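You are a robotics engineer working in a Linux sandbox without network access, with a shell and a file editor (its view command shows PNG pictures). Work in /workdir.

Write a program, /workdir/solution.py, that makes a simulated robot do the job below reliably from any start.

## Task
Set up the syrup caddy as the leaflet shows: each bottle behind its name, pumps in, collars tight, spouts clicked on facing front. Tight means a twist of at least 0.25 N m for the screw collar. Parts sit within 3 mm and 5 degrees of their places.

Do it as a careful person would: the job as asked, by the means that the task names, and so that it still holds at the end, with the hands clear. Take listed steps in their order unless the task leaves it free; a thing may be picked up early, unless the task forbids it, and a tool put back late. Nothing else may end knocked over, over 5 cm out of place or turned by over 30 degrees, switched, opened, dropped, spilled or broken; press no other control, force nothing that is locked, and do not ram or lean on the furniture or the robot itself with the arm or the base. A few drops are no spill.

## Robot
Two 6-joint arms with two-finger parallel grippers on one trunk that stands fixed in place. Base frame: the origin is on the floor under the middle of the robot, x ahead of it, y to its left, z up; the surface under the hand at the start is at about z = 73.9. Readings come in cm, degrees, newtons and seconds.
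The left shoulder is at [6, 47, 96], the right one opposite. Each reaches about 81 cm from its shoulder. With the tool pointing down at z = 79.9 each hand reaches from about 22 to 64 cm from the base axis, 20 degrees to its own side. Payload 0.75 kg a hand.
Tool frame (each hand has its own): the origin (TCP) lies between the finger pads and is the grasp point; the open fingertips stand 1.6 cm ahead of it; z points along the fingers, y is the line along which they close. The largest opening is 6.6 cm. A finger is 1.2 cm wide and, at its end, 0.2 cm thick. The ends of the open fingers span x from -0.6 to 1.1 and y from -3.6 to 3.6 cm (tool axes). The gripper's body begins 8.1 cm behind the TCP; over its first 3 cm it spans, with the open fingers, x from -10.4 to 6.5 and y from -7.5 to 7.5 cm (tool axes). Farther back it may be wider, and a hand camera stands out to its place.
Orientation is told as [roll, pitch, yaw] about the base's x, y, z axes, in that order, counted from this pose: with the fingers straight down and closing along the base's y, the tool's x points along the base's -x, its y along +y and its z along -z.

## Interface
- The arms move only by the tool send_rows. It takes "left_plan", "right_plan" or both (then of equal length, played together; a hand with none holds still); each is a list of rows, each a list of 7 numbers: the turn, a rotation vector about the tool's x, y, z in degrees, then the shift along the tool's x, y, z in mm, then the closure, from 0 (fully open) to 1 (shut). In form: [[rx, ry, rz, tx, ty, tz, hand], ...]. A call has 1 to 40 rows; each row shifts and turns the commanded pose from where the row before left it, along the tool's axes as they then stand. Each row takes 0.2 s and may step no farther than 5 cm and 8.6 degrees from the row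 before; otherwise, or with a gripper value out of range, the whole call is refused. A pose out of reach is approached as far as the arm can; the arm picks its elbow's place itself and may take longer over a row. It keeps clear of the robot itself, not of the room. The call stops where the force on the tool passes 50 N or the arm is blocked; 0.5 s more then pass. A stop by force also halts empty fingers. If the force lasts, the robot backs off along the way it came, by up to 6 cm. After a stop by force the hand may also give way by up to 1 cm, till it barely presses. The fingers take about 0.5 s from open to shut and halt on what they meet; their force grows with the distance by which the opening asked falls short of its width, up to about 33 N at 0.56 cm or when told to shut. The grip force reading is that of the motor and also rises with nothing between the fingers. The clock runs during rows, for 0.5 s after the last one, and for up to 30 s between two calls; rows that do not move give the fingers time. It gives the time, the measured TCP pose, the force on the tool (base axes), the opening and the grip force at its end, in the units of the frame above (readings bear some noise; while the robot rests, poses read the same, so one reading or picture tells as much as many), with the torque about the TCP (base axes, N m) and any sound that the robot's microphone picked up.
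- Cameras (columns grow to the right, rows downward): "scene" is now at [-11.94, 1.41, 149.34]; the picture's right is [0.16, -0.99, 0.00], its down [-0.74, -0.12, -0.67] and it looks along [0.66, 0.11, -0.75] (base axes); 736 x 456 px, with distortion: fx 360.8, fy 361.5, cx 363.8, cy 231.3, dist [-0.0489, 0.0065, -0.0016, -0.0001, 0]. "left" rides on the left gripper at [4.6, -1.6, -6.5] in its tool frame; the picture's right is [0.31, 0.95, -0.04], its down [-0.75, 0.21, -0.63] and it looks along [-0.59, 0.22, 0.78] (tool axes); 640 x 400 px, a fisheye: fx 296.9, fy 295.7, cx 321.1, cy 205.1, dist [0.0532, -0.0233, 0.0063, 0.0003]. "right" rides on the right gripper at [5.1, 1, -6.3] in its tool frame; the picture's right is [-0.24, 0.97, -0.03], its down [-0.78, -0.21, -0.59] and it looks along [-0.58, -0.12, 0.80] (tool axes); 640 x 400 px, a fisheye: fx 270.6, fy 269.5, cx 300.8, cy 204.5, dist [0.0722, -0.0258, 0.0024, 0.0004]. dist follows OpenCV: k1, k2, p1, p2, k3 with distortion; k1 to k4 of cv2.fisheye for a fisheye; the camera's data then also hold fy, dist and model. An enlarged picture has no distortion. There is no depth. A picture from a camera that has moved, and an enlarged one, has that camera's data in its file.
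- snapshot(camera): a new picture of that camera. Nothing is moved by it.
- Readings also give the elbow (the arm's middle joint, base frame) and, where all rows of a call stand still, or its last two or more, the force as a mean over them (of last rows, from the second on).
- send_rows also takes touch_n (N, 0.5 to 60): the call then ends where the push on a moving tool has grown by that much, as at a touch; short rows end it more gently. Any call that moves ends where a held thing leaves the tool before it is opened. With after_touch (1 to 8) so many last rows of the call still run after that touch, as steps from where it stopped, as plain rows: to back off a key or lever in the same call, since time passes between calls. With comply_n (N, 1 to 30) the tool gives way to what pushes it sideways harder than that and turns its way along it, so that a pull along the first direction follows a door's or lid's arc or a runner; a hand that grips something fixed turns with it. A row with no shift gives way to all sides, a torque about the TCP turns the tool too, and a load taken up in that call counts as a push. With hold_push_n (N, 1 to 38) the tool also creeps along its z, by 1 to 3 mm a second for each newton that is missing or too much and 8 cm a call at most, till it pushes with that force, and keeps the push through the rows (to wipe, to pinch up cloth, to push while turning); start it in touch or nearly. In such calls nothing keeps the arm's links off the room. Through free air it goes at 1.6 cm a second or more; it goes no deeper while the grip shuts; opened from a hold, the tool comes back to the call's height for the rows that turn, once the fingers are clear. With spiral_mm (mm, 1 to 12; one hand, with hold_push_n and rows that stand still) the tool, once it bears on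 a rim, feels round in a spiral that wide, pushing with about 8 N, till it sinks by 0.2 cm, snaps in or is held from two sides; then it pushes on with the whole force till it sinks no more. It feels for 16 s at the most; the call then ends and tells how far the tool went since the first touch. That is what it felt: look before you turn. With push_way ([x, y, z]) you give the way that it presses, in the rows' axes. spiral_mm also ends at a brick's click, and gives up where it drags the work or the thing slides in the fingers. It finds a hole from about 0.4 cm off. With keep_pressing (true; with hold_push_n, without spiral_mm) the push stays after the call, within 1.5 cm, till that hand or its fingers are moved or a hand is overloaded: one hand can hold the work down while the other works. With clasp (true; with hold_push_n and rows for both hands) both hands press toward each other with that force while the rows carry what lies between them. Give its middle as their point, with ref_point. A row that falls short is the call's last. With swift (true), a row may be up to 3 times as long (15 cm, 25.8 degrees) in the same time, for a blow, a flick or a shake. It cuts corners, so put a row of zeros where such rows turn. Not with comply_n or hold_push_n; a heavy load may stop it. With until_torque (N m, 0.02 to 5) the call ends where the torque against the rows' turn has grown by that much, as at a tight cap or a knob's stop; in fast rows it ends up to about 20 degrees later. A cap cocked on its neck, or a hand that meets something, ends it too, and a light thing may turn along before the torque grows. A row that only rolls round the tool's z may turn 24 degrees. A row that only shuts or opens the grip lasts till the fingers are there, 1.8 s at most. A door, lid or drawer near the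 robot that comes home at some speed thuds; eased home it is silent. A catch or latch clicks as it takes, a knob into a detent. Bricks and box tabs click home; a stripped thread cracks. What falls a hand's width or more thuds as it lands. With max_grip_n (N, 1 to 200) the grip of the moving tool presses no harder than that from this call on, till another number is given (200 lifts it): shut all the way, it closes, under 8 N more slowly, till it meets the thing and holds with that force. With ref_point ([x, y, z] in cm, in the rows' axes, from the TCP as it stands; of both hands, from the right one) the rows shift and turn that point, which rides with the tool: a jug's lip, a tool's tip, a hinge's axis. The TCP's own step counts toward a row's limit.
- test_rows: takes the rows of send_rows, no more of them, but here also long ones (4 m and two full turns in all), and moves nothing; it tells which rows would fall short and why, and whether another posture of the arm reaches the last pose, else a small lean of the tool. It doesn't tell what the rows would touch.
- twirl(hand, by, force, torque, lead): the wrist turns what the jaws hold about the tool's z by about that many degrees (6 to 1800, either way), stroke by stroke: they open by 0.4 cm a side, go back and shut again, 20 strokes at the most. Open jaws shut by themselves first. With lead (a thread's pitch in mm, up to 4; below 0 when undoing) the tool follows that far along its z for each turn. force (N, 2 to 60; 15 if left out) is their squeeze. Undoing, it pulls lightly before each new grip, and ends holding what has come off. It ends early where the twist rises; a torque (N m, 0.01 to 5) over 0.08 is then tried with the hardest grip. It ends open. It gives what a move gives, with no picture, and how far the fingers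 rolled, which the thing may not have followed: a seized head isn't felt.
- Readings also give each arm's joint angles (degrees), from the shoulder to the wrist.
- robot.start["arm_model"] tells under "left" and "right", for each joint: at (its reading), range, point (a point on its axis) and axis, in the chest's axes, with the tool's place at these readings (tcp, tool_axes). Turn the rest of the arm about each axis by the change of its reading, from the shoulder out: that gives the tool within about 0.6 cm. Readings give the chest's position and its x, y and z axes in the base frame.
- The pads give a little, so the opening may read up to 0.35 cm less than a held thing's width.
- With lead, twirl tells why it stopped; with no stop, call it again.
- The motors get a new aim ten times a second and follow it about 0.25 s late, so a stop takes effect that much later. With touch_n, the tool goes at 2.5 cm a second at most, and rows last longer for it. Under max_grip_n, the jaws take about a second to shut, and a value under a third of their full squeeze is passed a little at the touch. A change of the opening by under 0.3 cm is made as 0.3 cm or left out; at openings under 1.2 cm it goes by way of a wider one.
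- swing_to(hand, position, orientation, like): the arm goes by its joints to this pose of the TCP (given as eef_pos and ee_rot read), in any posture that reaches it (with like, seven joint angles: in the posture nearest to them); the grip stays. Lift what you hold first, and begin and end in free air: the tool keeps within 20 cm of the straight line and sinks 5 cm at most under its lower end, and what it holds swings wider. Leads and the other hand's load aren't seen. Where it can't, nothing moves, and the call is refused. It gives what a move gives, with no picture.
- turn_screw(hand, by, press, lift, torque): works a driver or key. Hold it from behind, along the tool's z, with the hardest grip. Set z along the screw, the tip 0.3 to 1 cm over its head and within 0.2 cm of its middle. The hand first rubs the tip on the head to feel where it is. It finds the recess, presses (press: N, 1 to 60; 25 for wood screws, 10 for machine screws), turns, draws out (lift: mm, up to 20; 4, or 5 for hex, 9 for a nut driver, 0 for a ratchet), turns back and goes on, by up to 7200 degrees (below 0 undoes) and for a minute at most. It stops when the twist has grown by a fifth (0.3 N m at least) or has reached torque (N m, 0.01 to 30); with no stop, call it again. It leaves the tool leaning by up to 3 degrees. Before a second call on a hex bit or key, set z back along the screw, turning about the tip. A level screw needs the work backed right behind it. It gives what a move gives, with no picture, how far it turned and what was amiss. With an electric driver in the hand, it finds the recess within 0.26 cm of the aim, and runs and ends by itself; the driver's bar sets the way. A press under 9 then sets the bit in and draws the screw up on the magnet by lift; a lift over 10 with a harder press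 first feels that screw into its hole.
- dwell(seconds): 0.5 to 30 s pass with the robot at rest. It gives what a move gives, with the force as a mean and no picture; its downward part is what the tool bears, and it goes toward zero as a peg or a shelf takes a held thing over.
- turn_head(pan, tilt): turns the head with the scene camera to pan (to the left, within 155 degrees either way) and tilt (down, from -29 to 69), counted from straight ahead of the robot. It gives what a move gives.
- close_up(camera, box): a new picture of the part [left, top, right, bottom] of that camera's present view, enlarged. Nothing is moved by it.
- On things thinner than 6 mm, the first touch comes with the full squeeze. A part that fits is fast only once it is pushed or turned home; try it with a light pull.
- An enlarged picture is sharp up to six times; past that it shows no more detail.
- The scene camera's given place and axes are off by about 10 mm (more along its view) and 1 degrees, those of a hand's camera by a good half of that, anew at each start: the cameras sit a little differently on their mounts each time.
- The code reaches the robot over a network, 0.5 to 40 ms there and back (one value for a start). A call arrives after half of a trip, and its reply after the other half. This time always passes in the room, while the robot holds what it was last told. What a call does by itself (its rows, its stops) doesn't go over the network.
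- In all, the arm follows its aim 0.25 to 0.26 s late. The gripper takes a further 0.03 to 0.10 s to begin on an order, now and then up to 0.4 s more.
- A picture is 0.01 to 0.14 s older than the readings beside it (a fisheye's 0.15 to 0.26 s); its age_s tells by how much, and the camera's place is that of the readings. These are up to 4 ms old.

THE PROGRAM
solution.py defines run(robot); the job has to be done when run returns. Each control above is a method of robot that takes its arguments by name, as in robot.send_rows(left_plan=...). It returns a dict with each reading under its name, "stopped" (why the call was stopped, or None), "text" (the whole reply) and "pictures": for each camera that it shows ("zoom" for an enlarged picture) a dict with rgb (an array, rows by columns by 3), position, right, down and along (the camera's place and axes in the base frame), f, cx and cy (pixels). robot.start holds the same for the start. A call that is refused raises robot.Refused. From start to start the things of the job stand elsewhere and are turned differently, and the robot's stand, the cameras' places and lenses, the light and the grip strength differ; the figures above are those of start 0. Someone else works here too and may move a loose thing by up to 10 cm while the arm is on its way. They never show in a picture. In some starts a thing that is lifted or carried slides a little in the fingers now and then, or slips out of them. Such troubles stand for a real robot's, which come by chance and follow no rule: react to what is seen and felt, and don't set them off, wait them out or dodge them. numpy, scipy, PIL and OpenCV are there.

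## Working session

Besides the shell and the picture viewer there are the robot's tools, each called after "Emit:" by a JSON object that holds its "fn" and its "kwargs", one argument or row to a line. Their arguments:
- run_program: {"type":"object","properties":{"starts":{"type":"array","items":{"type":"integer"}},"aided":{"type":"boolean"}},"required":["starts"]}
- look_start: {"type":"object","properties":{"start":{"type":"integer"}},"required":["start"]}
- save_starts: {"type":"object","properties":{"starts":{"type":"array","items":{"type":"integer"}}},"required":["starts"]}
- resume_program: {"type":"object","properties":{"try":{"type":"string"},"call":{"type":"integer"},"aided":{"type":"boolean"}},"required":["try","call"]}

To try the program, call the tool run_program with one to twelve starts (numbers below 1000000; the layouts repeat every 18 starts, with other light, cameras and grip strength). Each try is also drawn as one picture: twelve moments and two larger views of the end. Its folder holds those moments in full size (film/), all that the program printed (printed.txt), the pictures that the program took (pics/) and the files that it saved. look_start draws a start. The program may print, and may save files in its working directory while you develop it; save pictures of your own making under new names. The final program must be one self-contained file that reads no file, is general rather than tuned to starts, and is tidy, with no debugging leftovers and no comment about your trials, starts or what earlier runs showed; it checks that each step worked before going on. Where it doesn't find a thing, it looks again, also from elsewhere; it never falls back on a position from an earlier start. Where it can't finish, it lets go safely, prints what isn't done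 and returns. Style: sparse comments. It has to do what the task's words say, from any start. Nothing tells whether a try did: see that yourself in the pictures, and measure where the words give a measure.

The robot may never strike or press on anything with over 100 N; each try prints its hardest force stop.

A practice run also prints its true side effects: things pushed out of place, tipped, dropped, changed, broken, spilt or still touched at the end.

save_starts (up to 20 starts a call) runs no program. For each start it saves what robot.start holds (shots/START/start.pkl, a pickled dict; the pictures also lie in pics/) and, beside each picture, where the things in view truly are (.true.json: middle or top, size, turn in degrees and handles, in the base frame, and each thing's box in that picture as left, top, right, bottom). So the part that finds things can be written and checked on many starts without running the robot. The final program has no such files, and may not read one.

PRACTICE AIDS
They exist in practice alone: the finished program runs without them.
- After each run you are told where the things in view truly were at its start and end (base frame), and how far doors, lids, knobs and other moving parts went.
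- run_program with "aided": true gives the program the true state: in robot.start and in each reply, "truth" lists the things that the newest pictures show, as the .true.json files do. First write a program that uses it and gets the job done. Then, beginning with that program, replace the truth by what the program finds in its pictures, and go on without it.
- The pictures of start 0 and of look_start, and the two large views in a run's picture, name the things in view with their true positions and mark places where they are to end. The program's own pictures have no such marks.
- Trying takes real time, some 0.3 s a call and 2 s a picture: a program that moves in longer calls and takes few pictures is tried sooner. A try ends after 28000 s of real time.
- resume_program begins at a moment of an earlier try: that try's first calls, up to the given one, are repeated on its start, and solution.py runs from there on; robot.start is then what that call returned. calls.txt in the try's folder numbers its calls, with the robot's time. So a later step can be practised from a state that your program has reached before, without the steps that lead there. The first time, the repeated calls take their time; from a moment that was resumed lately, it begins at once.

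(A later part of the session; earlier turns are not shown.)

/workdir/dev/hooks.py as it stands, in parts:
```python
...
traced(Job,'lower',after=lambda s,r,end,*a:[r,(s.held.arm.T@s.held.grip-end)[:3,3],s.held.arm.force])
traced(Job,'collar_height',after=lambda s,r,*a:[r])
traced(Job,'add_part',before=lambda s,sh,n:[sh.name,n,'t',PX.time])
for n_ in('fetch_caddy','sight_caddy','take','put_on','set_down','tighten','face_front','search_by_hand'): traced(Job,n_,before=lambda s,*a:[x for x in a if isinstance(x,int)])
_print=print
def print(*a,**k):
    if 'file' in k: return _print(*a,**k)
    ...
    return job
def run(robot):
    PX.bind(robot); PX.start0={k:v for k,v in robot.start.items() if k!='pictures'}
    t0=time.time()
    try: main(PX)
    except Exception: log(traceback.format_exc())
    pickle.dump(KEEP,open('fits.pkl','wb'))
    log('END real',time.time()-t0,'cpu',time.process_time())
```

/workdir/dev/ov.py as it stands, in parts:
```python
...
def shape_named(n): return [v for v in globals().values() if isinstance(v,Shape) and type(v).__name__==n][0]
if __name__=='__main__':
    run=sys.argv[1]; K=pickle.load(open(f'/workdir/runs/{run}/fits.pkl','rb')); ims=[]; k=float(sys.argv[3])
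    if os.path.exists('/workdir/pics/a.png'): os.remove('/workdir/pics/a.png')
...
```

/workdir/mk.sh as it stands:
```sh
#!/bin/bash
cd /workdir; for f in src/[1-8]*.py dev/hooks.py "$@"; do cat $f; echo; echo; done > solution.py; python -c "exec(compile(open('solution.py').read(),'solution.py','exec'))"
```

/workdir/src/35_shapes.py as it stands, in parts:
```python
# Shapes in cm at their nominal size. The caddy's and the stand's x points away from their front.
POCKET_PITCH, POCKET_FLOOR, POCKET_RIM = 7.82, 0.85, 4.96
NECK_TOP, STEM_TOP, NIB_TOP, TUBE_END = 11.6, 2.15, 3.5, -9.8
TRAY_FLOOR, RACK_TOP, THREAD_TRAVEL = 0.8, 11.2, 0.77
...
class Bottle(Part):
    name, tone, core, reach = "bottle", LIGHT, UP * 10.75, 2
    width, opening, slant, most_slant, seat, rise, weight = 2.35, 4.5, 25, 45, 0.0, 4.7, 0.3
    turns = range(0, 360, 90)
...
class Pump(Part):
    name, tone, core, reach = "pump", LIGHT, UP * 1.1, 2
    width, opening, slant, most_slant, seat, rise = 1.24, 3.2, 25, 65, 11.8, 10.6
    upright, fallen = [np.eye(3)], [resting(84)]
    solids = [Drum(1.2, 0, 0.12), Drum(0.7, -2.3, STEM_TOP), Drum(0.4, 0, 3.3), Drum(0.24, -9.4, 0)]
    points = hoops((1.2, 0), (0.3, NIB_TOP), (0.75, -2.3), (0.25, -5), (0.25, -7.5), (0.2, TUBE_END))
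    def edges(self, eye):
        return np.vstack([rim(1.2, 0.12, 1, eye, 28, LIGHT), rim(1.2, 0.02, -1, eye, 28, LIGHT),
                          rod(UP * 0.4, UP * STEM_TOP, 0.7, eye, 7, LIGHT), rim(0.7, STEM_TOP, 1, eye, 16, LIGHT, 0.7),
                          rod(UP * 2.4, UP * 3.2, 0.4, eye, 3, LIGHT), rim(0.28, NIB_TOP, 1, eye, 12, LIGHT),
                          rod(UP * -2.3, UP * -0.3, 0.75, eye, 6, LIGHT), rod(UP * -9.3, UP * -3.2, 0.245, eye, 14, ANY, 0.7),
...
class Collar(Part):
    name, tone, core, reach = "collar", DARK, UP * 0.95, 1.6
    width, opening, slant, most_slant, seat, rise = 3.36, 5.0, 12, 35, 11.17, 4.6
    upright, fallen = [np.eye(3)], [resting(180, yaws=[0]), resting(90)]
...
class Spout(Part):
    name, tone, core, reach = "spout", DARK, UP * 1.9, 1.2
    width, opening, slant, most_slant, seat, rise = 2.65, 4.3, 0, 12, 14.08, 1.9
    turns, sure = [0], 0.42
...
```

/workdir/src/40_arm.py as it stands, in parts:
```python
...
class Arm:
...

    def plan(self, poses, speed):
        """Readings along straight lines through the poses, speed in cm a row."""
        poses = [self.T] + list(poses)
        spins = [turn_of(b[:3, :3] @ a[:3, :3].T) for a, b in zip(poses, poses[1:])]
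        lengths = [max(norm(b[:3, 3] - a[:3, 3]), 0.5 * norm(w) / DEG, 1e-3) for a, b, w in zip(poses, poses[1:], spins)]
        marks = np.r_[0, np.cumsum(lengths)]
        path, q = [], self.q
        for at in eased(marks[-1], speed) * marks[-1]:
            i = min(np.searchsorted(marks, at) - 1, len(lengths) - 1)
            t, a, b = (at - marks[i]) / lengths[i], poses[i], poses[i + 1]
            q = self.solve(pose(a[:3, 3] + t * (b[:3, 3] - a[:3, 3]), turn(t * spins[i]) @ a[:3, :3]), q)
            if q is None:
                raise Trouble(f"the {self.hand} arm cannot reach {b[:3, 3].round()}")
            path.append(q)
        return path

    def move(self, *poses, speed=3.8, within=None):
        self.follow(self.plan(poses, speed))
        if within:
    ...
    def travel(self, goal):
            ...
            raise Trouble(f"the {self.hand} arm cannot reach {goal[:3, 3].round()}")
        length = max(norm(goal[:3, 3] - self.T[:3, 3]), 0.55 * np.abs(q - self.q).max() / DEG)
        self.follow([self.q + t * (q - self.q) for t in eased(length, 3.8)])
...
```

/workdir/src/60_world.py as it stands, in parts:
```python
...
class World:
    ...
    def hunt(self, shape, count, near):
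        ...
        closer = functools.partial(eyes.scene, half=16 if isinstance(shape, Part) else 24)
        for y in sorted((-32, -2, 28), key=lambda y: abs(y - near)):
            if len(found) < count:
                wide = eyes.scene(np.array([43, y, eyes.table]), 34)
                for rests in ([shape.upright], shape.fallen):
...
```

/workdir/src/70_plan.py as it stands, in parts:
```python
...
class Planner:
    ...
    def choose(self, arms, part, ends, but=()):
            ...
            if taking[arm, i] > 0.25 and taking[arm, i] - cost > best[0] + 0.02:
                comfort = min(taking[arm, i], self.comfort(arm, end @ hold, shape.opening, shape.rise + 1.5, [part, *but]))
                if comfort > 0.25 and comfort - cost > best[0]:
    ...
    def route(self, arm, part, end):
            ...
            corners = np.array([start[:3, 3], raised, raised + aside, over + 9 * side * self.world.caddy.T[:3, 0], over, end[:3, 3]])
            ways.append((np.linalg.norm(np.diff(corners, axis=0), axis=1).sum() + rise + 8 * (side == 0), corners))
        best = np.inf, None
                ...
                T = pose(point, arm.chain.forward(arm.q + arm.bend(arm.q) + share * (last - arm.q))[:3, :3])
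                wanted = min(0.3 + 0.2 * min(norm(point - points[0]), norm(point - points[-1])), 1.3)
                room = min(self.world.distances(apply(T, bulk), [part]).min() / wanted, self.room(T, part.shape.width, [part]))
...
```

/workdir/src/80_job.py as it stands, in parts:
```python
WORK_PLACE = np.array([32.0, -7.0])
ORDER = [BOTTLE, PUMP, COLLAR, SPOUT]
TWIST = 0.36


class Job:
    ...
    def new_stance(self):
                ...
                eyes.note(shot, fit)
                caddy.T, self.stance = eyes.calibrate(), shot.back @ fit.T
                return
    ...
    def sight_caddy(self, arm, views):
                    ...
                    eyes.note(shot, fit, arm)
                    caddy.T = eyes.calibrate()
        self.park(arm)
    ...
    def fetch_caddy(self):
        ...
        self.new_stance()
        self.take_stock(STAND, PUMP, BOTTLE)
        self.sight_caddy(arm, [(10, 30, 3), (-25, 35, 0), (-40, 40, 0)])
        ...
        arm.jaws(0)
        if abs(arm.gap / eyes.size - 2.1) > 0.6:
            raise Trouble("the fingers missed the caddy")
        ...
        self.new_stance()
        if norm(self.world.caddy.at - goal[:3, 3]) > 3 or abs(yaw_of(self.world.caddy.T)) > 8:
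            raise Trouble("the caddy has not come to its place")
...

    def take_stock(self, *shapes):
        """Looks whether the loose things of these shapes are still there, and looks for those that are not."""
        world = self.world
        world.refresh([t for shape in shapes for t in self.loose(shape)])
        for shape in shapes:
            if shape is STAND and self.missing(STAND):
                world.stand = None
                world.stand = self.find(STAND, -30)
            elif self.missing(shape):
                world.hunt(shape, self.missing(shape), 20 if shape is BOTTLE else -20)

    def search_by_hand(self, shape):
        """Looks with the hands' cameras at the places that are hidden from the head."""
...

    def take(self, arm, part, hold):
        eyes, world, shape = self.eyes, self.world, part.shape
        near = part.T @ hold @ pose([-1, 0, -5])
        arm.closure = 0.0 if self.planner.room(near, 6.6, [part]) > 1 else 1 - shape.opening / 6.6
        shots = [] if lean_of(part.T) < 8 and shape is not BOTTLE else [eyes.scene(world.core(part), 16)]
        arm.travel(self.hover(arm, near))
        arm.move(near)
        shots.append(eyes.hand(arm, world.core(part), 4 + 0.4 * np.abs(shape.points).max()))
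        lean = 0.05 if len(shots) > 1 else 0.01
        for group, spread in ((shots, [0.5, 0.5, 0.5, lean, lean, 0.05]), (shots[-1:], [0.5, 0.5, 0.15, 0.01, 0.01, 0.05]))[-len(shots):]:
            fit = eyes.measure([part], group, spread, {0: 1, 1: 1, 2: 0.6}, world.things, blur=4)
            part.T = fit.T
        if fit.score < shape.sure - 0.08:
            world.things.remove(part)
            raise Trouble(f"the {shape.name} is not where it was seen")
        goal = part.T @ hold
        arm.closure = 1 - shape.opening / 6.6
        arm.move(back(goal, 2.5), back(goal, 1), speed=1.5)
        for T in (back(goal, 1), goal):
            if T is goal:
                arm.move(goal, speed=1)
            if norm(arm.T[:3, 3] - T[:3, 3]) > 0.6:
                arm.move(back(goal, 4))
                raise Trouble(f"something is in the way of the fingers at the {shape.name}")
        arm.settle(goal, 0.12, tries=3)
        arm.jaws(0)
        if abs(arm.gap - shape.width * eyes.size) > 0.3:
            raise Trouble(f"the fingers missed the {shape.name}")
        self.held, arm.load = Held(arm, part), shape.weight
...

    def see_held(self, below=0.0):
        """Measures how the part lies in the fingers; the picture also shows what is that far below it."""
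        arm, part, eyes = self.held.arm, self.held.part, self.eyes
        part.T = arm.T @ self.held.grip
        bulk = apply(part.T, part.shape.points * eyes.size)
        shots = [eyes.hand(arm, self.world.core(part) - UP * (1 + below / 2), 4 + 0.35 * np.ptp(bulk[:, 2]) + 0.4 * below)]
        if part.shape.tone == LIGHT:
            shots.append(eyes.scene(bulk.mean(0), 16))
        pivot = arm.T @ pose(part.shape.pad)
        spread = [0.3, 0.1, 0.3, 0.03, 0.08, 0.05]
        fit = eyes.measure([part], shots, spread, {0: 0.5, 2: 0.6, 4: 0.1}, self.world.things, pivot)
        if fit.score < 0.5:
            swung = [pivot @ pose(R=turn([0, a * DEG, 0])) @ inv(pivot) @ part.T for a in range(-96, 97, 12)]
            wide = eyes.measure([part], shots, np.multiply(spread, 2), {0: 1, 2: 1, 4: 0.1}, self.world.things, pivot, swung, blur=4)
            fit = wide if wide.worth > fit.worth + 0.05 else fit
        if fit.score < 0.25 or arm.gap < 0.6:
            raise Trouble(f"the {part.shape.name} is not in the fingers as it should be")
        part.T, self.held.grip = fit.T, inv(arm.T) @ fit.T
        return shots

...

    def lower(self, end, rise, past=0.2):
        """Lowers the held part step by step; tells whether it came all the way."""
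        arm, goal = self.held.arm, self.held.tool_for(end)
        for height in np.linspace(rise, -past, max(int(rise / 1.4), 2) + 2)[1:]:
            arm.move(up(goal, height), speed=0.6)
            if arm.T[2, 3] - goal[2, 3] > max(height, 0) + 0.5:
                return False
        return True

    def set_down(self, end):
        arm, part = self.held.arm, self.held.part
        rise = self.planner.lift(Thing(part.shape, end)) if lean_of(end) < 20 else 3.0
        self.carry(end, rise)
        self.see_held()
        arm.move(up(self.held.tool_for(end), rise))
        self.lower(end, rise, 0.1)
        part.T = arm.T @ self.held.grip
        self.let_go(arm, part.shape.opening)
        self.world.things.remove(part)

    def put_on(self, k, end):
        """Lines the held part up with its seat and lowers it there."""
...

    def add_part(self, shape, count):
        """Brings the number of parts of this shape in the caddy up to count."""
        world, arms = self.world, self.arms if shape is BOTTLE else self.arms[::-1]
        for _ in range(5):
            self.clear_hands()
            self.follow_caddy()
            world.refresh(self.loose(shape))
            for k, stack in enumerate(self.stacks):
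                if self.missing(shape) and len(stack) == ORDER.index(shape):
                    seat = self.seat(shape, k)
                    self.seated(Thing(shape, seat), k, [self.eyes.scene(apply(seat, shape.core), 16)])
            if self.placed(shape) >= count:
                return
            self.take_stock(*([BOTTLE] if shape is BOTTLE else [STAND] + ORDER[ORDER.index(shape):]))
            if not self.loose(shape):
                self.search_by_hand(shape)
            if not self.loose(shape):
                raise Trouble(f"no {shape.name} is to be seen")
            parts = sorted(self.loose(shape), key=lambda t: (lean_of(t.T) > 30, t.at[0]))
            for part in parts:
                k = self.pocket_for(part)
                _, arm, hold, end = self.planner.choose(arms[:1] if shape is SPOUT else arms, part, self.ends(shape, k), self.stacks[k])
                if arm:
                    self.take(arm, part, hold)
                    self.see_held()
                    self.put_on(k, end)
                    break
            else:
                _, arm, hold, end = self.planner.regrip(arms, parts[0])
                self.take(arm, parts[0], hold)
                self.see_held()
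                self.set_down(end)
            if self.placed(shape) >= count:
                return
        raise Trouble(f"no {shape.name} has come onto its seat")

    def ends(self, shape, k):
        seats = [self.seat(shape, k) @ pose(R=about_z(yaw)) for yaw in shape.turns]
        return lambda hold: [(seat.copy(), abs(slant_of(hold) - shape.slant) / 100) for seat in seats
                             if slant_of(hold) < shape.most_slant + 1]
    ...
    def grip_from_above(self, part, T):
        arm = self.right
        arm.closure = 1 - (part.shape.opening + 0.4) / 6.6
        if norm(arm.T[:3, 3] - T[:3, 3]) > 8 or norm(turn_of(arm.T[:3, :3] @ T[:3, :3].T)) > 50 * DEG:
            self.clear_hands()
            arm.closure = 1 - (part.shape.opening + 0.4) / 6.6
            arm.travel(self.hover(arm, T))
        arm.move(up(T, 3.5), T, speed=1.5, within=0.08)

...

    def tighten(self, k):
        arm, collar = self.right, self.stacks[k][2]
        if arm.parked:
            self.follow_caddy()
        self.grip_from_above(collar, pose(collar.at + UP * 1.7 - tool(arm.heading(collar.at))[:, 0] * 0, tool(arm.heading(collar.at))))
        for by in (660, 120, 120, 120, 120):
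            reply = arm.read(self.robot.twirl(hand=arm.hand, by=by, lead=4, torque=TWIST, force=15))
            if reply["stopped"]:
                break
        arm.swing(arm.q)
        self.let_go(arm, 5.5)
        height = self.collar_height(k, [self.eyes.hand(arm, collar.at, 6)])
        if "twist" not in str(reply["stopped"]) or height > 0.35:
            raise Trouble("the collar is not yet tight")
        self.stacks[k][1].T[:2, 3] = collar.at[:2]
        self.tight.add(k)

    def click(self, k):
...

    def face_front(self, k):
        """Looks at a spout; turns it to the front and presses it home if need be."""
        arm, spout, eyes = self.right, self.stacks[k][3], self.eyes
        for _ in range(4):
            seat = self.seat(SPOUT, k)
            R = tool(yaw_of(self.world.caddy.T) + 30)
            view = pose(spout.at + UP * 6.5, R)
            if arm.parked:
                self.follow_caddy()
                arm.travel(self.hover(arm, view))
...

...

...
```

View /workdir/pics/a.png

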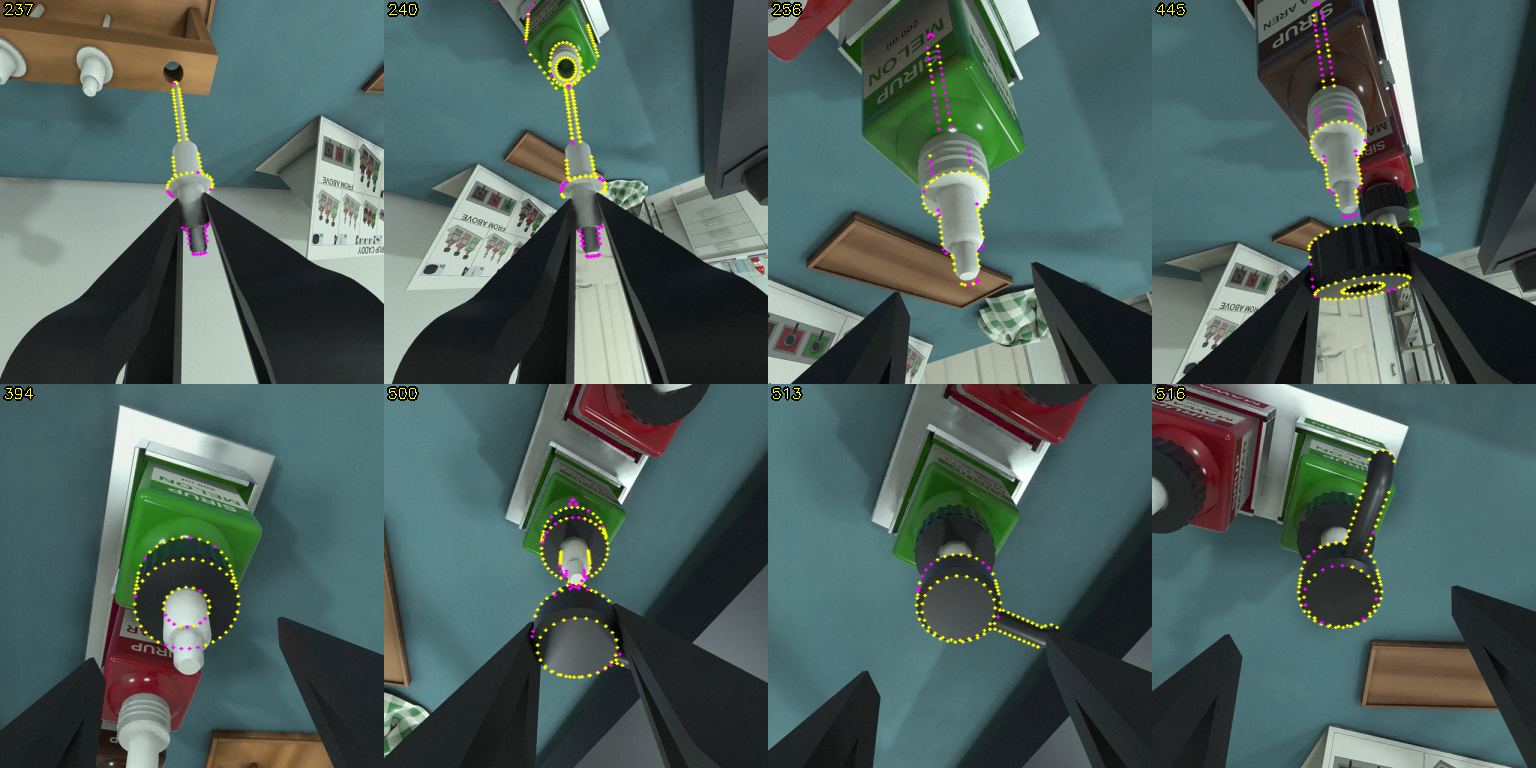

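```bash
cd /workdir && cat > t.py <<'E'
import sys; src=open('/workdir/dev/ov.py').read(); exec(src[:src.index("if __name__")])
np.set_printoptions(precision=2,suppress=True)
run='013_start0'; K=pickle.load(open(f'/workdir/runs/{run}/fits.pkl','rb')); ims=[]
for n in (256,355,372,445):
    v=load_view(run,n); S=[S for m,S in K if m==n and S[0][0]=='Pump'][-1]; M=S[0][1]@pose([0,0,-11.85])
    oth=[(v,FINGER,q[1],0) for q in S if q[0]=='Finger']
    f=search([lambda x:[(v,BOTTLE,M@step(x),1),(v,PUMP,M@step(x)@pose([0,0,11.6]),0)]+oth],[.3,.3,.4,.02,.02,.05],{0:.4,1:.4,2:.5,5:.06})
    B=M@step(f.x); P=B@pose([0,0,11.6]); g=Fit(lambda x:[(v,PUMP,P@step(x),1),(v,BOTTLE,B,0)]+oth,[.1,.1,.3,0,0,0])
    print(n,f.score,f.x,g.score,g.x,inv(P)[:3,3])
    c=v.project(apply(P,[0,0,1])).astype(int); k=3.2; o0=np.clip(c-[60,115],0,None)
    im=cv2.resize(v.rgb[o0[1]:o0[1]+230,o0[0]:o0[0]+120,::-1].astype(np.uint8),None,fx=k,fy=k,interpolation=cv2.INTER_CUBIC)
    for o in outlines([(v,PUMP,P,1),(v,BOTTLE,B,1)]):
        for x,y in o.uv-o0: cv2.circle(im,(int(((x+.5)*k-.5)*16),int(((y+.5)*k-.5)*16)),24,(0,255,255) if o.index else (0,0,255),-1,cv2.LINE_AA,4)
    ims.append(im)
grid(ims,4,'/workdir/pics/a.png')
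E
python t.py
```

```text
256 0.583938330115614 [-0.11 -0.28 -0.11 -0.01  0.01  0.01] 0.5617602177143276 [-0.03  0.01  0.27  0.    0.    0.  ] [4.45 8.83 8.73]
355 0.6128482611597948 [-0.1  -0.17 -0.15 -0.01  0.01  0.01] 0.4528571120109047 [-0.02  0.06  0.22  0.    0.    0.  ] [6.49 7.54 8.55]
372 0.6523524383500559 [-0.11 -0.23 -0.17 -0.01  0.    0.  ] 0.527967253691833 [-0.    0.06  0.3   0.    0.    0.  ] [5.32 5.95 9.97]
445 0.7159387761819398 [-0.03 -0.14 -0.14 -0.01  0.01 -0.  ] 0.4680063864658311 [-0.05  0.08  0.23  0.    0.    0.  ] [2.56 8.25 8.53]
```

View /workdir/pics/a.png

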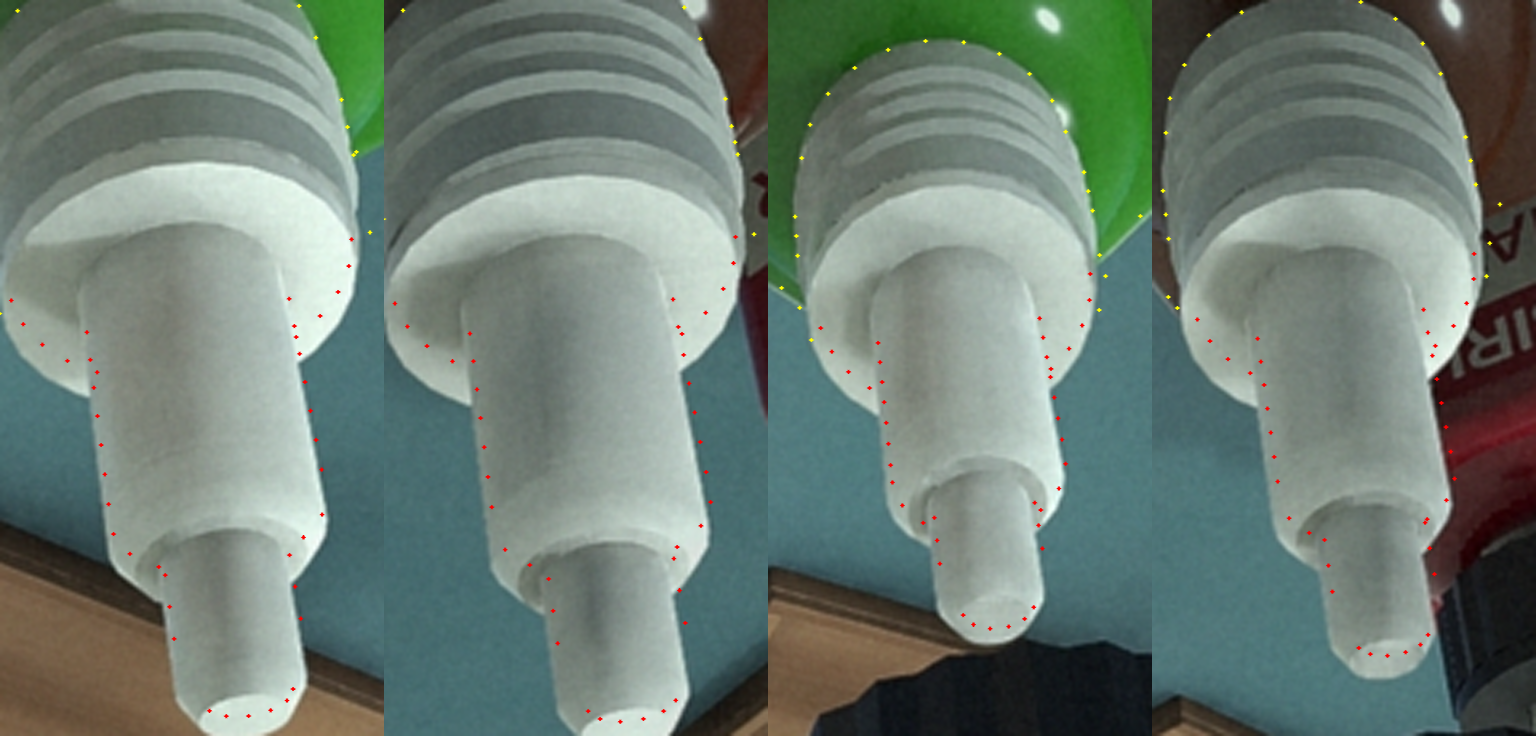

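```bash
cd /workdir && grep -h -A3 "see fetch_caddy" runs/013_start*/log.txt | grep "jaws 0"; cat > ed.py <<'E'
def sub(f,a,b,n=1):
    p='/workdir/'+f; s=open(p).read(); assert s.count(a)>=1,(f,a); assert n==0 or s.count(a)==n,(f,a,s.count(a)); open(p,'w').write(s.replace(a,b))
def method(f,name,new):
    import re
    p='/workdir/'+f; s=open(p).read(); m=re.search(r'    def '+name+r'\(.*?(?=\n\n    def |\n\n    # |\n\n    @|\n\n\nclass |\n\n\ndef |\n*\Z)',s,re.S); assert m,name
    open(p,'w').write(s[:m.start()]+new.strip('\n')+s[m.end():])
E
cat > t.py <<'E'
from ed import *
S,A,W,P,J='src/35_shapes.py','src/40_arm.py','src/60_world.py','src/70_plan.py','src/80_job.py'
sub(S,'7.82, 0.85, 4.96','7.82, 0.96, 4.96'); sub(S,'11.6, 2.15, 3.5','11.6, 2.2, 3.5')
sub(S,'0.0, 4.7, 0.3','0.0, 4.4, 0.3'); sub(S,'11.8, 10.6','11.65, 10.1'); sub(S,'11.17, 4.6','11.17, 4.1'); sub(S,'14.08, 1.9','14.08, 1.3')
sub(S,'Drum(1.2, 0, 0.12)','Drum(1.2, 0, 0.25)')
sub(S,'rim(1.2, 0.12, 1, eye, 28, LIGHT), rim(1.2, 0.02, -1, eye, 28, LIGHT)','ring(1.2, 0.25, 28, LIGHT), rim(1.2, 0.05, -1, eye, 28, LIGHT, 0.7)')
sub(S,'rod(UP * 0.4, UP * STEM_TOP, 0.7, eye, 7, LIGHT), rim(0.7, STEM_TOP, 1, eye, 16, LIGHT, 0.7)','rod(UP * 0.6, UP * STEM_TOP, 0.7, eye, 7, LIGHT), rim(0.5, 2.48, 1, eye, 16, LIGHT, 0.7)')
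sub(S,'rod(UP * 2.4, UP * 3.2,','rod(UP * 2.6, UP * 3.3,')
method(A,'follow','''
    def follow(self, path, extra=0):
        """Leads each joint by its friction along the path, then takes the lead off so that nothing creeps."""
        aims, turned, way = [], self.q.copy(), np.zeros(6)
        for q in path:
            moves = (np.abs(q - turned) > 0.06 * DEG) | ((q - turned) * way > 0)
            way, turned = np.where(moves, np.sign(q - turned), way), np.where(moves, q, turned)
            aims.append(q + self.lead(q, way) + extra)
        self.send(aims + aims[-1:] + [path[-1] + self.lead(path[-1], 0.4 * way) + extra])

    def effort(self, q, to):
        """The length in cm that a move of the joints counts for; the shoulder lifts slowly at a long reach."""
        heavy = max(self.chain.weight_torques(q, self.load)[1] - 8, 0)
        return max(0.5 * np.abs(to - q).max(), (0.5 + 0.4 * heavy) * (q - to)[1]) / DEG
''')
method(A,'plan','''
    def plan(self, poses, speed):
        """Readings along straight lines through the poses, speed in cm a row."""
        a, path, marks = self.T, [self.q], [0.0]
        for b in poses:
            shift, spin = b[:3, 3] - a[:3, 3], turn_of(b[:3, :3] @ a[:3, :3].T)
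            length = max(norm(shift), 0.5 * norm(spin) / DEG, 1e-3)
            n = int(length / 1.3) + 1
            for t in np.arange(1, n + 1) / n:
                q = self.solve(pose(a[:3, 3] + t * shift, turn(t * spin) @ a[:3, :3]), path[-1])
                if q is None:
                    raise Trouble(f"the {self.hand} arm cannot reach {b[:3, 3].round()}")
                marks.append(marks[-1] + max(length / n, self.effort(path[-1], q)))
                path.append(q)
            a = b
        stops = eased(marks[-1], speed) * marks[-1]
        return np.transpose([np.interp(stops, marks, angles) for angles in np.transpose(path)])
''')
method(A,'move','''
    def move(self, *poses, speed=3.8):
        self.follow(self.plan(poses, speed))

    def glide(self, poses):
        """Goes slowly from pose to pose, making up for the lag of the step before; yields how far it is off each."""
        extra = np.zeros(6)
        for T in poses:
            path = self.plan([T], 0.7)
            self.follow(path, extra)
            extra = np.clip(extra + 0.8 * (path[-1] - self.q), -0.8 * DEG, 0.8 * DEG)
            yield (self.T - T)[:3, 3]
''')
sub(A,'0.55 * np.abs(q - self.q).max() / DEG)','1.1 * self.effort(self.q, q))')
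sub(W,'''        for y in sorted((-32, -2, 28), key=lambda y: abs(y - near)):
            if len(found) < count:
                wide = eyes.scene(np.array([43, y, eyes.table]), 34)''','''        for x, y in itertools.product((56, 38), sorted((-32, -2, 28), key=lambda y: abs(y - near))):
            if len(found) < count:
                wide = eyes.scene(np.array([x, y, eyes.table]), 37)''')
sub(P,'''wanted = min(0.3 + 0.2 * min(norm(point - points[0]), norm(point - points[-1])), 1.3)''','''wanted = min(0.4 + 0.35 * min(norm(point - points[0]), norm(point - points[-1])), 2.2)''')
sub(P,'''            ways.append((np.linalg.norm(np.diff(corners, axis=0), axis=1).sum() + rise + 8 * (side == 0), corners))''','''            reach = np.linalg.norm((corners - arm.chain.shoulder)[:, :2], axis=1)
            stretch = max(reach.max() - max(reach[0], reach[-1], 57), 0)
            ways.append((np.linalg.norm(np.diff(corners, axis=0), axis=1).sum() + rise + 6 * stretch, corners))''')
sub(P,'shape.rise + 1.5','shape.rise + 2.2')
E
python t.py; cat > t.py <<'E'
exec(open('dev/offline.py').read())
job=Job(FakeRobot(4)); A=job.right
for z in (88,92,95,98):
    print(z,[(r,round(A.ease(pose([6+r*.45,-47+r*.893,z],tool(60))))) for r in (53,55,56,57,58,59,60,61)])
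E
python t.py
```

```text
46 jaws 0 2.76 0.0s
44 jaws 0 2.69 0.0s
45 jaws 0 2.66 0.0s
88 [(53, 24), (55, 19), (56, 16), (57, 13), (58, 9), (59, 3), (60, -1), (61, -1)]
92 [(53, 26), (55, 20), (56, 17), (57, 13), (58, 7), (59, -1), (60, -1), (61, -1)]
95 [(53, 26), (55, 20), (56, 16), (57, 10), (58, -1), (59, -1), (60, -1), (61, -1)]
98 [(53, 26), (55, 19), (56, 9), (57, -1), (58, -1), (59, -1), (60, -1), (61, -1)]
```

```bash
cd /workdir && cat > t.py <<'E'
from ed import *
J='src/80_job.py'
sub(J,'''WORK_PLACE = np.array([32.0, -7.0])''','''WORK_PLACE = np.array([31.0, -7.0])''')
sub(J,'TWIST = 0.36\n','TWIST = 0.36\nRUN_UP = 1.8\n')
sub(J,'caddy.T, self.stance = eyes.calibrate(), shot.back @ fit.T','caddy.T = eyes.calibrate()')
sub(J,'abs(arm.gap / eyes.size - 2.1) > 0.6','not 1.8 < arm.gap / eyes.size < 3.2')
sub(J,'> 3 or abs(yaw_of(self.world.caddy.T)) > 8','> 2.2 or abs(yaw_of(self.world.caddy.T)) > 10')
method(J,'take_stock','''
    def take_stock(self, *shapes):
        """Looks whether the loose things of these shapes are still there, and looks for those that are not."""
        world = self.world
        world.refresh([t for shape in shapes for t in self.loose(shape)])
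        for shape in shapes:
            if shape is STAND and self.missing(STAND):
                world.stand = None
                world.stand = self.find(STAND, -30)
            elif self.missing(shape):
                world.hunt(shape, self.missing(shape), 20 if shape is BOTTLE else -20)
''')
method(J,'take','''
    def take(self, arm, part, hold):
        eyes, world, shape = self.eyes, self.world, part.shape
        near = part.T @ hold @ pose([-1, 0, -5])
        arm.closure = 0.0 if self.planner.room(near, 6.6, [part]) > 1 else 1 - shape.opening / 6.6
        arm.travel(self.hover(arm, near))
        arm.move(near)
        shot = eyes.hand(arm, world.core(part), 4 + 0.4 * np.abs(shape.points).max())
        lean = 0.01 if lean_of(part.T) < 8 else 0.04
        fit = eyes.measure([part], [shot], [0.5, 0.5, 0.2, lean, lean, 0.05], {0: 1, 1: 1, 2: 0.6}, world.things, blur=4)
        if fit.score < shape.sure - 0.08:
            world.things.remove(part)
            raise Trouble(f"the {shape.name} is not where it was seen")
        part.T, goal = fit.T, fit.T @ hold
        arm.closure = 1 - shape.opening / 6.6
        arm.move(back(goal, 3), speed=1.5)
        for miss in arm.glide([back(goal, 2), back(goal, 1), goal]):
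            if norm(miss) > 0.7:
                arm.move(back(goal, 4))
                raise Trouble(f"something is in the way of the fingers at the {shape.name}")
        arm.settle(goal, 0.14, tries=3)
        arm.jaws(0)
        if abs(arm.gap - shape.width * eyes.size) > 0.3:
            raise Trouble(f"the fingers missed the {shape.name}")
        self.held, arm.load = Held(arm, part), shape.weight
        arm.move(up(arm.T, self.planner.lift(part)), speed=1.2)
        self.see_held()
''')
method(J,'see_held','''
    def see_held(self, below=0.0):
        """Measures how the part lies in the fingers; the picture also shows what is that far below it."""
        arm, part, eyes = self.held.arm, self.held.part, self.eyes
        part.T = arm.T @ self.held.grip
        height = np.ptp(part.shape.points @ part.T[2, :3])
        shot = eyes.hand(arm, self.world.core(part) - UP * (1 + below / 2), 4 + 0.37 * height + 0.4 * below)
        pivot = arm.T @ pose(part.shape.pad)
        spread = np.array([0.3, 0.1, 0.3, 0.03, 0.08, 0.05])
        fit = eyes.measure([part], [shot], spread, {0: 0.5, 2: 0.6, 4: 0.1}, self.world.things, pivot)
        if fit.score < 0.55:
            swung = [pivot @ pose(R=turn([0, a * DEG, 0])) @ inv(pivot) @ part.T for a in range(-96, 97, 12)]
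            wide = eyes.measure([part], [shot], 2 * spread, {0: 1, 2: 1, 4: 0.1}, self.world.things, pivot, swung, blur=4)
            fit = wide if wide.worth > fit.worth + 0.05 else fit
        if fit.score < 0.25 or arm.gap < 0.6:
            raise Trouble(f"the {part.shape.name} is not in the fingers as it should be")
        part.T, self.held.grip = fit.T, inv(arm.T) @ fit.T
        return shot
''')
method(J,'lower','''
    def lower(self, end, rise, past=0.2):
        """Lowers the held part, which is free down to rise; tells whether it came all the way."""
        arm, goal = self.held.arm, self.held.tool_for(end)
        heights = np.r_[rise + RUN_UP * np.array([0.67, 0.33]), np.linspace(rise, -past, min(int(rise / 0.9), 5) + 2)]
        for height, miss in zip(heights, arm.glide(up(goal, height) for height in heights)):
            if height < rise and miss[2] + min(height, 0) > 0.5:
                return False
        return True
''')
method(J,'set_down','''
    def set_down(self, end):
        arm, part = self.held.arm, self.held.part
        rise = self.planner.lift(Thing(part.shape, end)) - 1 if lean_of(end) < 20 else 2.0
        self.carry(end, rise + RUN_UP)
        self.see_held()
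        arm.move(up(self.held.tool_for(end), rise + RUN_UP), speed=1.5)
        self.lower(end, rise, 0.1)
        part.T = arm.T @ self.held.grip
        self.let_go(arm, part.shape.opening)
        self.world.things.remove(part)
''')
method(J,'put_on','''
    def put_on(self, k, seat):
        """Lines the held part up with what is seen of its seat and lowers it there."""
        arm, part, eyes = self.held.arm, self.held.part, self.eyes
        shape, stack = part.shape, self.stacks[k]
        rise, lowest = shape.rise * eyes.size, UP * shape.points[:, 2].min() * eyes.size
        under = stack[-2:][::-1] if shape is SPOUT else stack[-1:] or [self.world.caddy]
        self.carry(seat, rise + RUN_UP)
        for aside in (0, 0, 0.15, -0.15):
            shot = self.see_held(4.0)
            fit = eyes.measure(under, [shot], [0.25, 0.25, 0.05, 0, 0, 0.02], {0: 0.7, 1: 0.7}, self.world.things)
            if fit.score < 0.3:
                raise Trouble(f"the seat of the {shape.name} is not where it was seen")
            end = shifted(fit.move @ seat, aside * unit(arm.T[:3, 0] * [1, 1, 0]))
            above = up(self.held.tool_for(end), rise + RUN_UP)
            arm.move(above, speed=1)
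            arm.settle(above, 0.15, apply(self.held.grip, lowest), tries=2)
            arm.heard = ""
            if self.lower(end, rise):
                break
            arm.move(above, speed=1)
        else:
            raise Trouble(f"the {shape.name} does not go on")
        if shape is SPOUT:
            self.click(k)
        part.T = end
        self.let_go(arm, shape.opening + 0.5)
        self.seated(part, k, eyes.hand(arm, self.world.core(part), 6))
''')
method(J,'seated','''
    def seated(self, part, k, shot):
        """Adds the part to the pocket's stack if the picture shows it on its seat."""
        seat = self.seat(part.shape, k)
        guesses = [seat @ pose(R=R) for R in (SPOUT.upright if part.shape is SPOUT else [np.eye(3)])]
        others = [t for t in self.world.things if t is not part]
        fit = self.eyes.measure([Thing(part.shape, seat)], [shot], [0.15, 0.15, 0.3, 0.005, 0.005, 0.1],
                                {0: 0.3, 1: 0.3, 2: 1.5, 5: 0.1}, others, guesses=guesses, blur=4)
        if fit.score > 0.38 and fit.seen > 0.25 and norm(fit.T[:3, 3] - seat[:3, 3]) < 0.7:
            part.T = fit.T
            self.stacks[k].append(part)
            self.world.things = others + [part]
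''')
method(J,'add_part','''
    def add_part(self, shape, count):
        """Brings the number of parts of this shape in the caddy up to count."""
        arms = self.arms if shape is BOTTLE else self.arms[::-1]
        for _ in range(5):
            self.survey(shape)
            if self.placed(shape) < count:
                self.handle(arms, sorted(self.loose(shape), key=lambda t: (lean_of(t.T) > 30, t.at[0])))
            if self.placed(shape) >= count:
                return
        raise Trouble(f"no {shape.name} has come onto its seat")

    def survey(self, shape):
        """With the hands out of the way, finds the caddy and the parts that are still to go on."""
        self.clear_hands()
        self.follow_caddy()
        self.take_stock(*([BOTTLE] if shape is BOTTLE else [STAND] + ORDER[ORDER.index(shape):]))
        for k, stack in enumerate(self.stacks):
            if self.missing(shape) and len(stack) == ORDER.index(shape):
                seat = self.seat(shape, k)
                self.seated(Thing(shape, seat), k, self.eyes.scene(apply(seat, shape.core), 16))
        if self.missing(shape) and not self.loose(shape):
            self.search_by_hand(shape)
            if not self.loose(shape):
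                raise Trouble(f"no {shape.name} is to be seen")

    def handle(self, arms, parts):
        """Puts one of the parts on; if none can go there as it lies, lays the first one better."""
        for part in parts:
            k = self.pocket_for(part)
            able = arms[:1] if part.shape is SPOUT else arms
            _, arm, hold, end = self.planner.choose(able, part, self.ends(part.shape, k), self.stacks[k])
            if arm:
                self.take(arm, part, hold)
                return self.put_on(k, end)
        _, arm, hold, end = self.planner.regrip(arms, parts[0])
        self.take(arm, parts[0], hold)
        return self.set_down(end)
''')
sub(J,'''        arm.move(up(T, 3.5), T, speed=1.5, within=0.08)''','''        arm.move(up(T, 3.5), speed=1.5)
        if any(norm(miss) > 0.7 for miss in arm.glide([up(T, 2.3), up(T, 1.1), T])):
            raise Trouble(f"something is in the way of the fingers at the {part.shape.name}")
        arm.settle(T, 0.09, tries=3)''')
sub(J,'''        arm = self.right
        arm.closure = 1 - (part.shape.opening + 0.4) / 6.6
        if norm(arm.T[:3, 3] - T[:3, 3]) > 8 or norm(turn_of(arm.T[:3, :3] @ T[:3, :3].T)) > 50 * DEG:
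            self.clear_hands()
            arm.closure = 1 - (part.shape.opening + 0.4) / 6.6
            arm.travel(self.hover(arm, T))
''','''        arm = self.right
        if norm(arm.T[:3, 3] - T[:3, 3]) > 8 or norm(turn_of(arm.T[:3, :3] @ T[:3, :3].T)) > 50 * DEG:
            self.go_over(arm, T)
        arm.closure = 1 - (part.shape.opening + 0.4) / 6.6
''')
method(J,'park','''
    def rise(self, arm):
        high = self.hover(arm, arm.T)
        if high[2, 3] > arm.T[2, 3] + 0.5:
            arm.move(high)

    def go_over(self, arm, T):
        self.rise(arm)
        arm.travel(self.hover(arm, T))

    def park(self, arm):
        if not arm.parked:
            self.rise(arm)
            arm.closure = 0.0
            arm.travel(pose([27, 53 * arm.side, 105], tool(0)))
            arm.parked = True
''')
method(J,'collar_height','''
    def collar_height(self, k):
        """How far the collar stands above the end of its thread."""
        collar, eyes = self.stacks[k][2], self.eyes
        fit = eyes.measure([collar], [eyes.hand(self.right, collar.at, 6)], [0.15, 0.15, 0.5, 0.02, 0.02, 0],
                           {0: 0.4, 1: 0.4, 2: 1.2}, self.world.things, blur=4)
        if fit.score < 0.35:
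            raise Trouble("the collar is not to be seen on its bottle")
        collar.T = fit.T
        return collar.at[2] - self.seat(COLLAR, k)[2, 3] + THREAD_TRAVEL * eyes.size

    def screw(self, collar, turns):
        """Turns a collar by these angles, one after the other; tells whether it came to take the full twist."""
        arm, stop = self.right, None
        self.grip_from_above(collar, pose(collar.at + UP * 1.7, tool(arm.heading(collar.at))))
        for by in turns:
            if not stop:
                reply = self.robot.twirl(hand=arm.hand, by=by, lead=4 if by > 0 else -4, torque=TWIST, force=15)
                stop = arm.read(reply)["stopped"]
        arm.swing(arm.q)
        self.let_go(arm, 5.5)
        return "twist" in str(stop)
''')
method(J,'tighten','''
    def tighten(self, k):
        """Screws a collar down; one that binds before the end of its thread is eased back."""
        pump, collar = self.stacks[k][1:]
        if self.right.parked:
            self.follow_caddy()
        for _ in range(3):
            firm = self.screw(collar, (660, 120, 120, 120, 120))
            down = self.collar_height(k) < 0.5
            if firm and down:
                pump.T[:2, 3] = collar.at[:2]
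                self.tight.add(k)
                return
            if firm:
                self.screw(collar, [-150])
        raise Trouble("the collar is not yet tight")
''')
method(J,'face_front','''
    def face_front(self, k):
        """Looks at a spout; turns it to the front and presses it home if need be."""
        arm, spout, eyes = self.right, self.stacks[k][3], self.eyes
        if arm.parked:
            self.follow_caddy()
        for _ in range(4):
            arm.closure = 0.0
            self.go_over(arm, pose(spout.at + UP * 6.5, tool(yaw_of(self.world.caddy.T) + 30)))
            guesses = [pose(spout.at, about_z(yaw_of(spout.T) + yaw)) for yaw in range(0, 360, 15)]
            fit = eyes.measure([spout], [eyes.hand(arm, self.world.core(spout), 6)], [0.2, 0.2, 0.15, 0, 0, 0.1],
                               {0: 0.5, 1: 0.5, 5: 0.15}, self.world.things, guesses=guesses, blur=4)
            if fit.score < 0.35:
                raise Trouble("the spout is not to be seen on its pump")
            spout.T = fit.T
            askew = wrap(yaw_of(self.seat(SPOUT, k)) - yaw_of(spout.T))
            if abs(askew) < 2 and k in self.clicked:
                self.facing.add(k)
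                return
            self.facing.clear()
            grips = [spout.T @ pose(SPOUT.core * eyes.size - R @ SPOUT.pad, R) for R in map(tool, (180, 205, 155, 0))]
            turns = [pose(spout.at, about_z(a)) @ pose(-spout.at) for a in np.linspace(0, askew, 8)]
            grip = max(grips, key=lambda T: min(arm.ease(*[move @ T for move in turns]), 15))
            self.grip_from_above(spout, grip)
            arm.heard = ""
            arm.jaws(0)
            arm.move(*[move @ grip for move in turns], speed=1)
            if k not in self.clicked:
                self.click(k)
            spout.T = turns[-1] @ spout.T
            self.let_go(arm, 5)
        raise Trouble("the spout does not click on facing front")
''')
method(J,'work','''
    def work(self):
        self.persist(self.open_eyes, tries=2)
        self.persist(self.fetch_caddy, tries=4)
        self.calibrate_arms()
        self.persist(self.read_names, tries=3)
        self.assemble()

    def assemble(self):
        for shape, count in itertools.product(ORDER, (1, 2, 3)):
            self.fit_on(shape, count)
        for k in (0, 1, 2) * 4:
            if k not in self.facing:
                self.persist(self.face_front, k, tries=3)
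''')
method(J,'fit_on','''
    def fit_on(self, shape, count):
        if self.placed(shape) < count:
            self.persist(self.add_part, shape, count)
        for k, stack in enumerate(self.stacks):
            if len(stack) == 3 and k not in self.tight:
                self.persist(self.tighten, k, tries=3)

    def undone(self):
        counts = {"bottles not in the caddy": self.placed(BOTTLE), "pumps not in": self.placed(PUMP),
                  "collars not tight": len(self.tight), "spouts not clicked on facing front": len(self.facing)}
        return [f"{3 - count} {what}" for what, count in counts.items() if count < 3]
''')
open('src/90_main.py','w').write('''def run(robot):
    job = Job(robot)
    try:
        job.work()
    except Trouble as trouble:
        print(f"Cannot go on: {trouble}")
    finally:
        job.clear_hands()
    print("Not done: " + ", ".join(job.undone()) if job.undone() else "The caddy is set up.")
''')
H='dev/hooks.py'
sub(H,"_print=print\n","""_glide=Arm.glide
def glide(s,poses):
    out=[]
    try:
        for m in _glide(s,poses): out.append((m*100).round().astype(int).tolist()); yield m
    finally: log('  glide',str(out).replace(',',''))
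Arm.glide=glide
_print=print
""")
E
python t.py && cat > dev/main5.py <<'E'
_fit_on=Job.fit_on
def fit_on(self,shape,count):
    if self.placed(shape)<count: checkpoint(self,f'{shape.name}{count}')
    _fit_on(self,shape,count)
Job.fit_on=fit_on
def main(robot):
    job = Job(robot)
    try: job.work()
    except Trouble as t: log('GAVE UP',t)
    finally:
        job.clear_hands(); checkpoint(job,'end'); log('UNDONE',job.undone())
        if PX.truth: verdict(job)
E
./mk.sh dev/main5.py; python -m pyflakes --version 2>/dev/null; sed -i 's/shape.rise+1.2/shape.rise+1.8/; s/if st==1:/if 0:/' t2.py; python t2.py | cut -c1-200 | grep -E "^bottle|collar"
```

```text
bottle 0 [54.8 18.5] 0.89 left 35 yaws -57 -60 0.3s 0.2s [55 19 91] [48 19 93] [43 12 93] [39  3 93] [35 -6 93] [ 31 -15  93]
bottle 2 [56.7 10.4] 0.99 left 25 yaws -45 -45 0.0s 0.1s [55 10 90] [46  5 92] [38  1 93]
bottle 1 [58.1 25.2] 0.98 left 25 yaws -45 -45 0.0s 0.7s [57 23 89] [52 15 90] [47  6 92] [42 -3 93] [35 -7 93]
collar 2 [ 55.1 -43.3] 0.85 right 25 yaws -30 50 0.3s 0.2s [ 55 -43  82] [ 55 -36  84] [ 51 -28  86] [ 46 -21  88] [ 40 -13  90] [35 -5 93]
collar 1 [ 58.6 -37.3] 0.08 right 35 yaws -45 15 0.8s 0.1s [ 57 -35  81] [ 52 -28  85] [ 48 -20  88] [ 43 -13  92] [37 -7 94]
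collar 0 [ 58.7 -32.4] 0.84 right 25 yaws 0 60 0.2s 0.1s [ 57 -31  81] [ 49 -27  85] [ 42 -22  89] [ 35 -18  92]
bottle 1 [50.2 31.5] 0.99 left 25 yaws -42 -45 0.0s 0.3s [50 32 92] [43 32 94] [39 25 94] [37 15 94] [34  5 94] [32 -4 94]
bottle 2 [52.6 24. ] 0.99 left 25 yaws -30 -60 0.0s 0.1s [51 23 89] [44 18 90] [42  8 91] [38  1 92]
bottle 0 [55.1 17. ] 0.89 left 35 yaws -22 -45 0.3s 0.8s [55 17 92] [ 55  17 102] [ 49  10 102] [ 44   2 102] [ 38  -5 102] [ 32 -13 102] [ 31 -15  95]
collar 2 [ 50.8 -24.9] 0.78 right 25 yaws 0 40 0.3s 0.1s [ 51 -25  82] [ 46 -19  86] [ 41 -12  89] [35 -5 92]
collar 1 [ 53.4 -31.3] 0.6 right 25 yaws 0 40 0.4s 0.0s [ 52 -30  81] [ 46 -23  85] [ 40 -17  88] [ 34 -10  92]
collar 0 [ 55.  -39.8] 0.82 right 25 yaws 45 45 0.2s 0.0s [ 53 -38  81] [ 47 -32  85] [ 40 -25  88] [ 34 -19  92]
```

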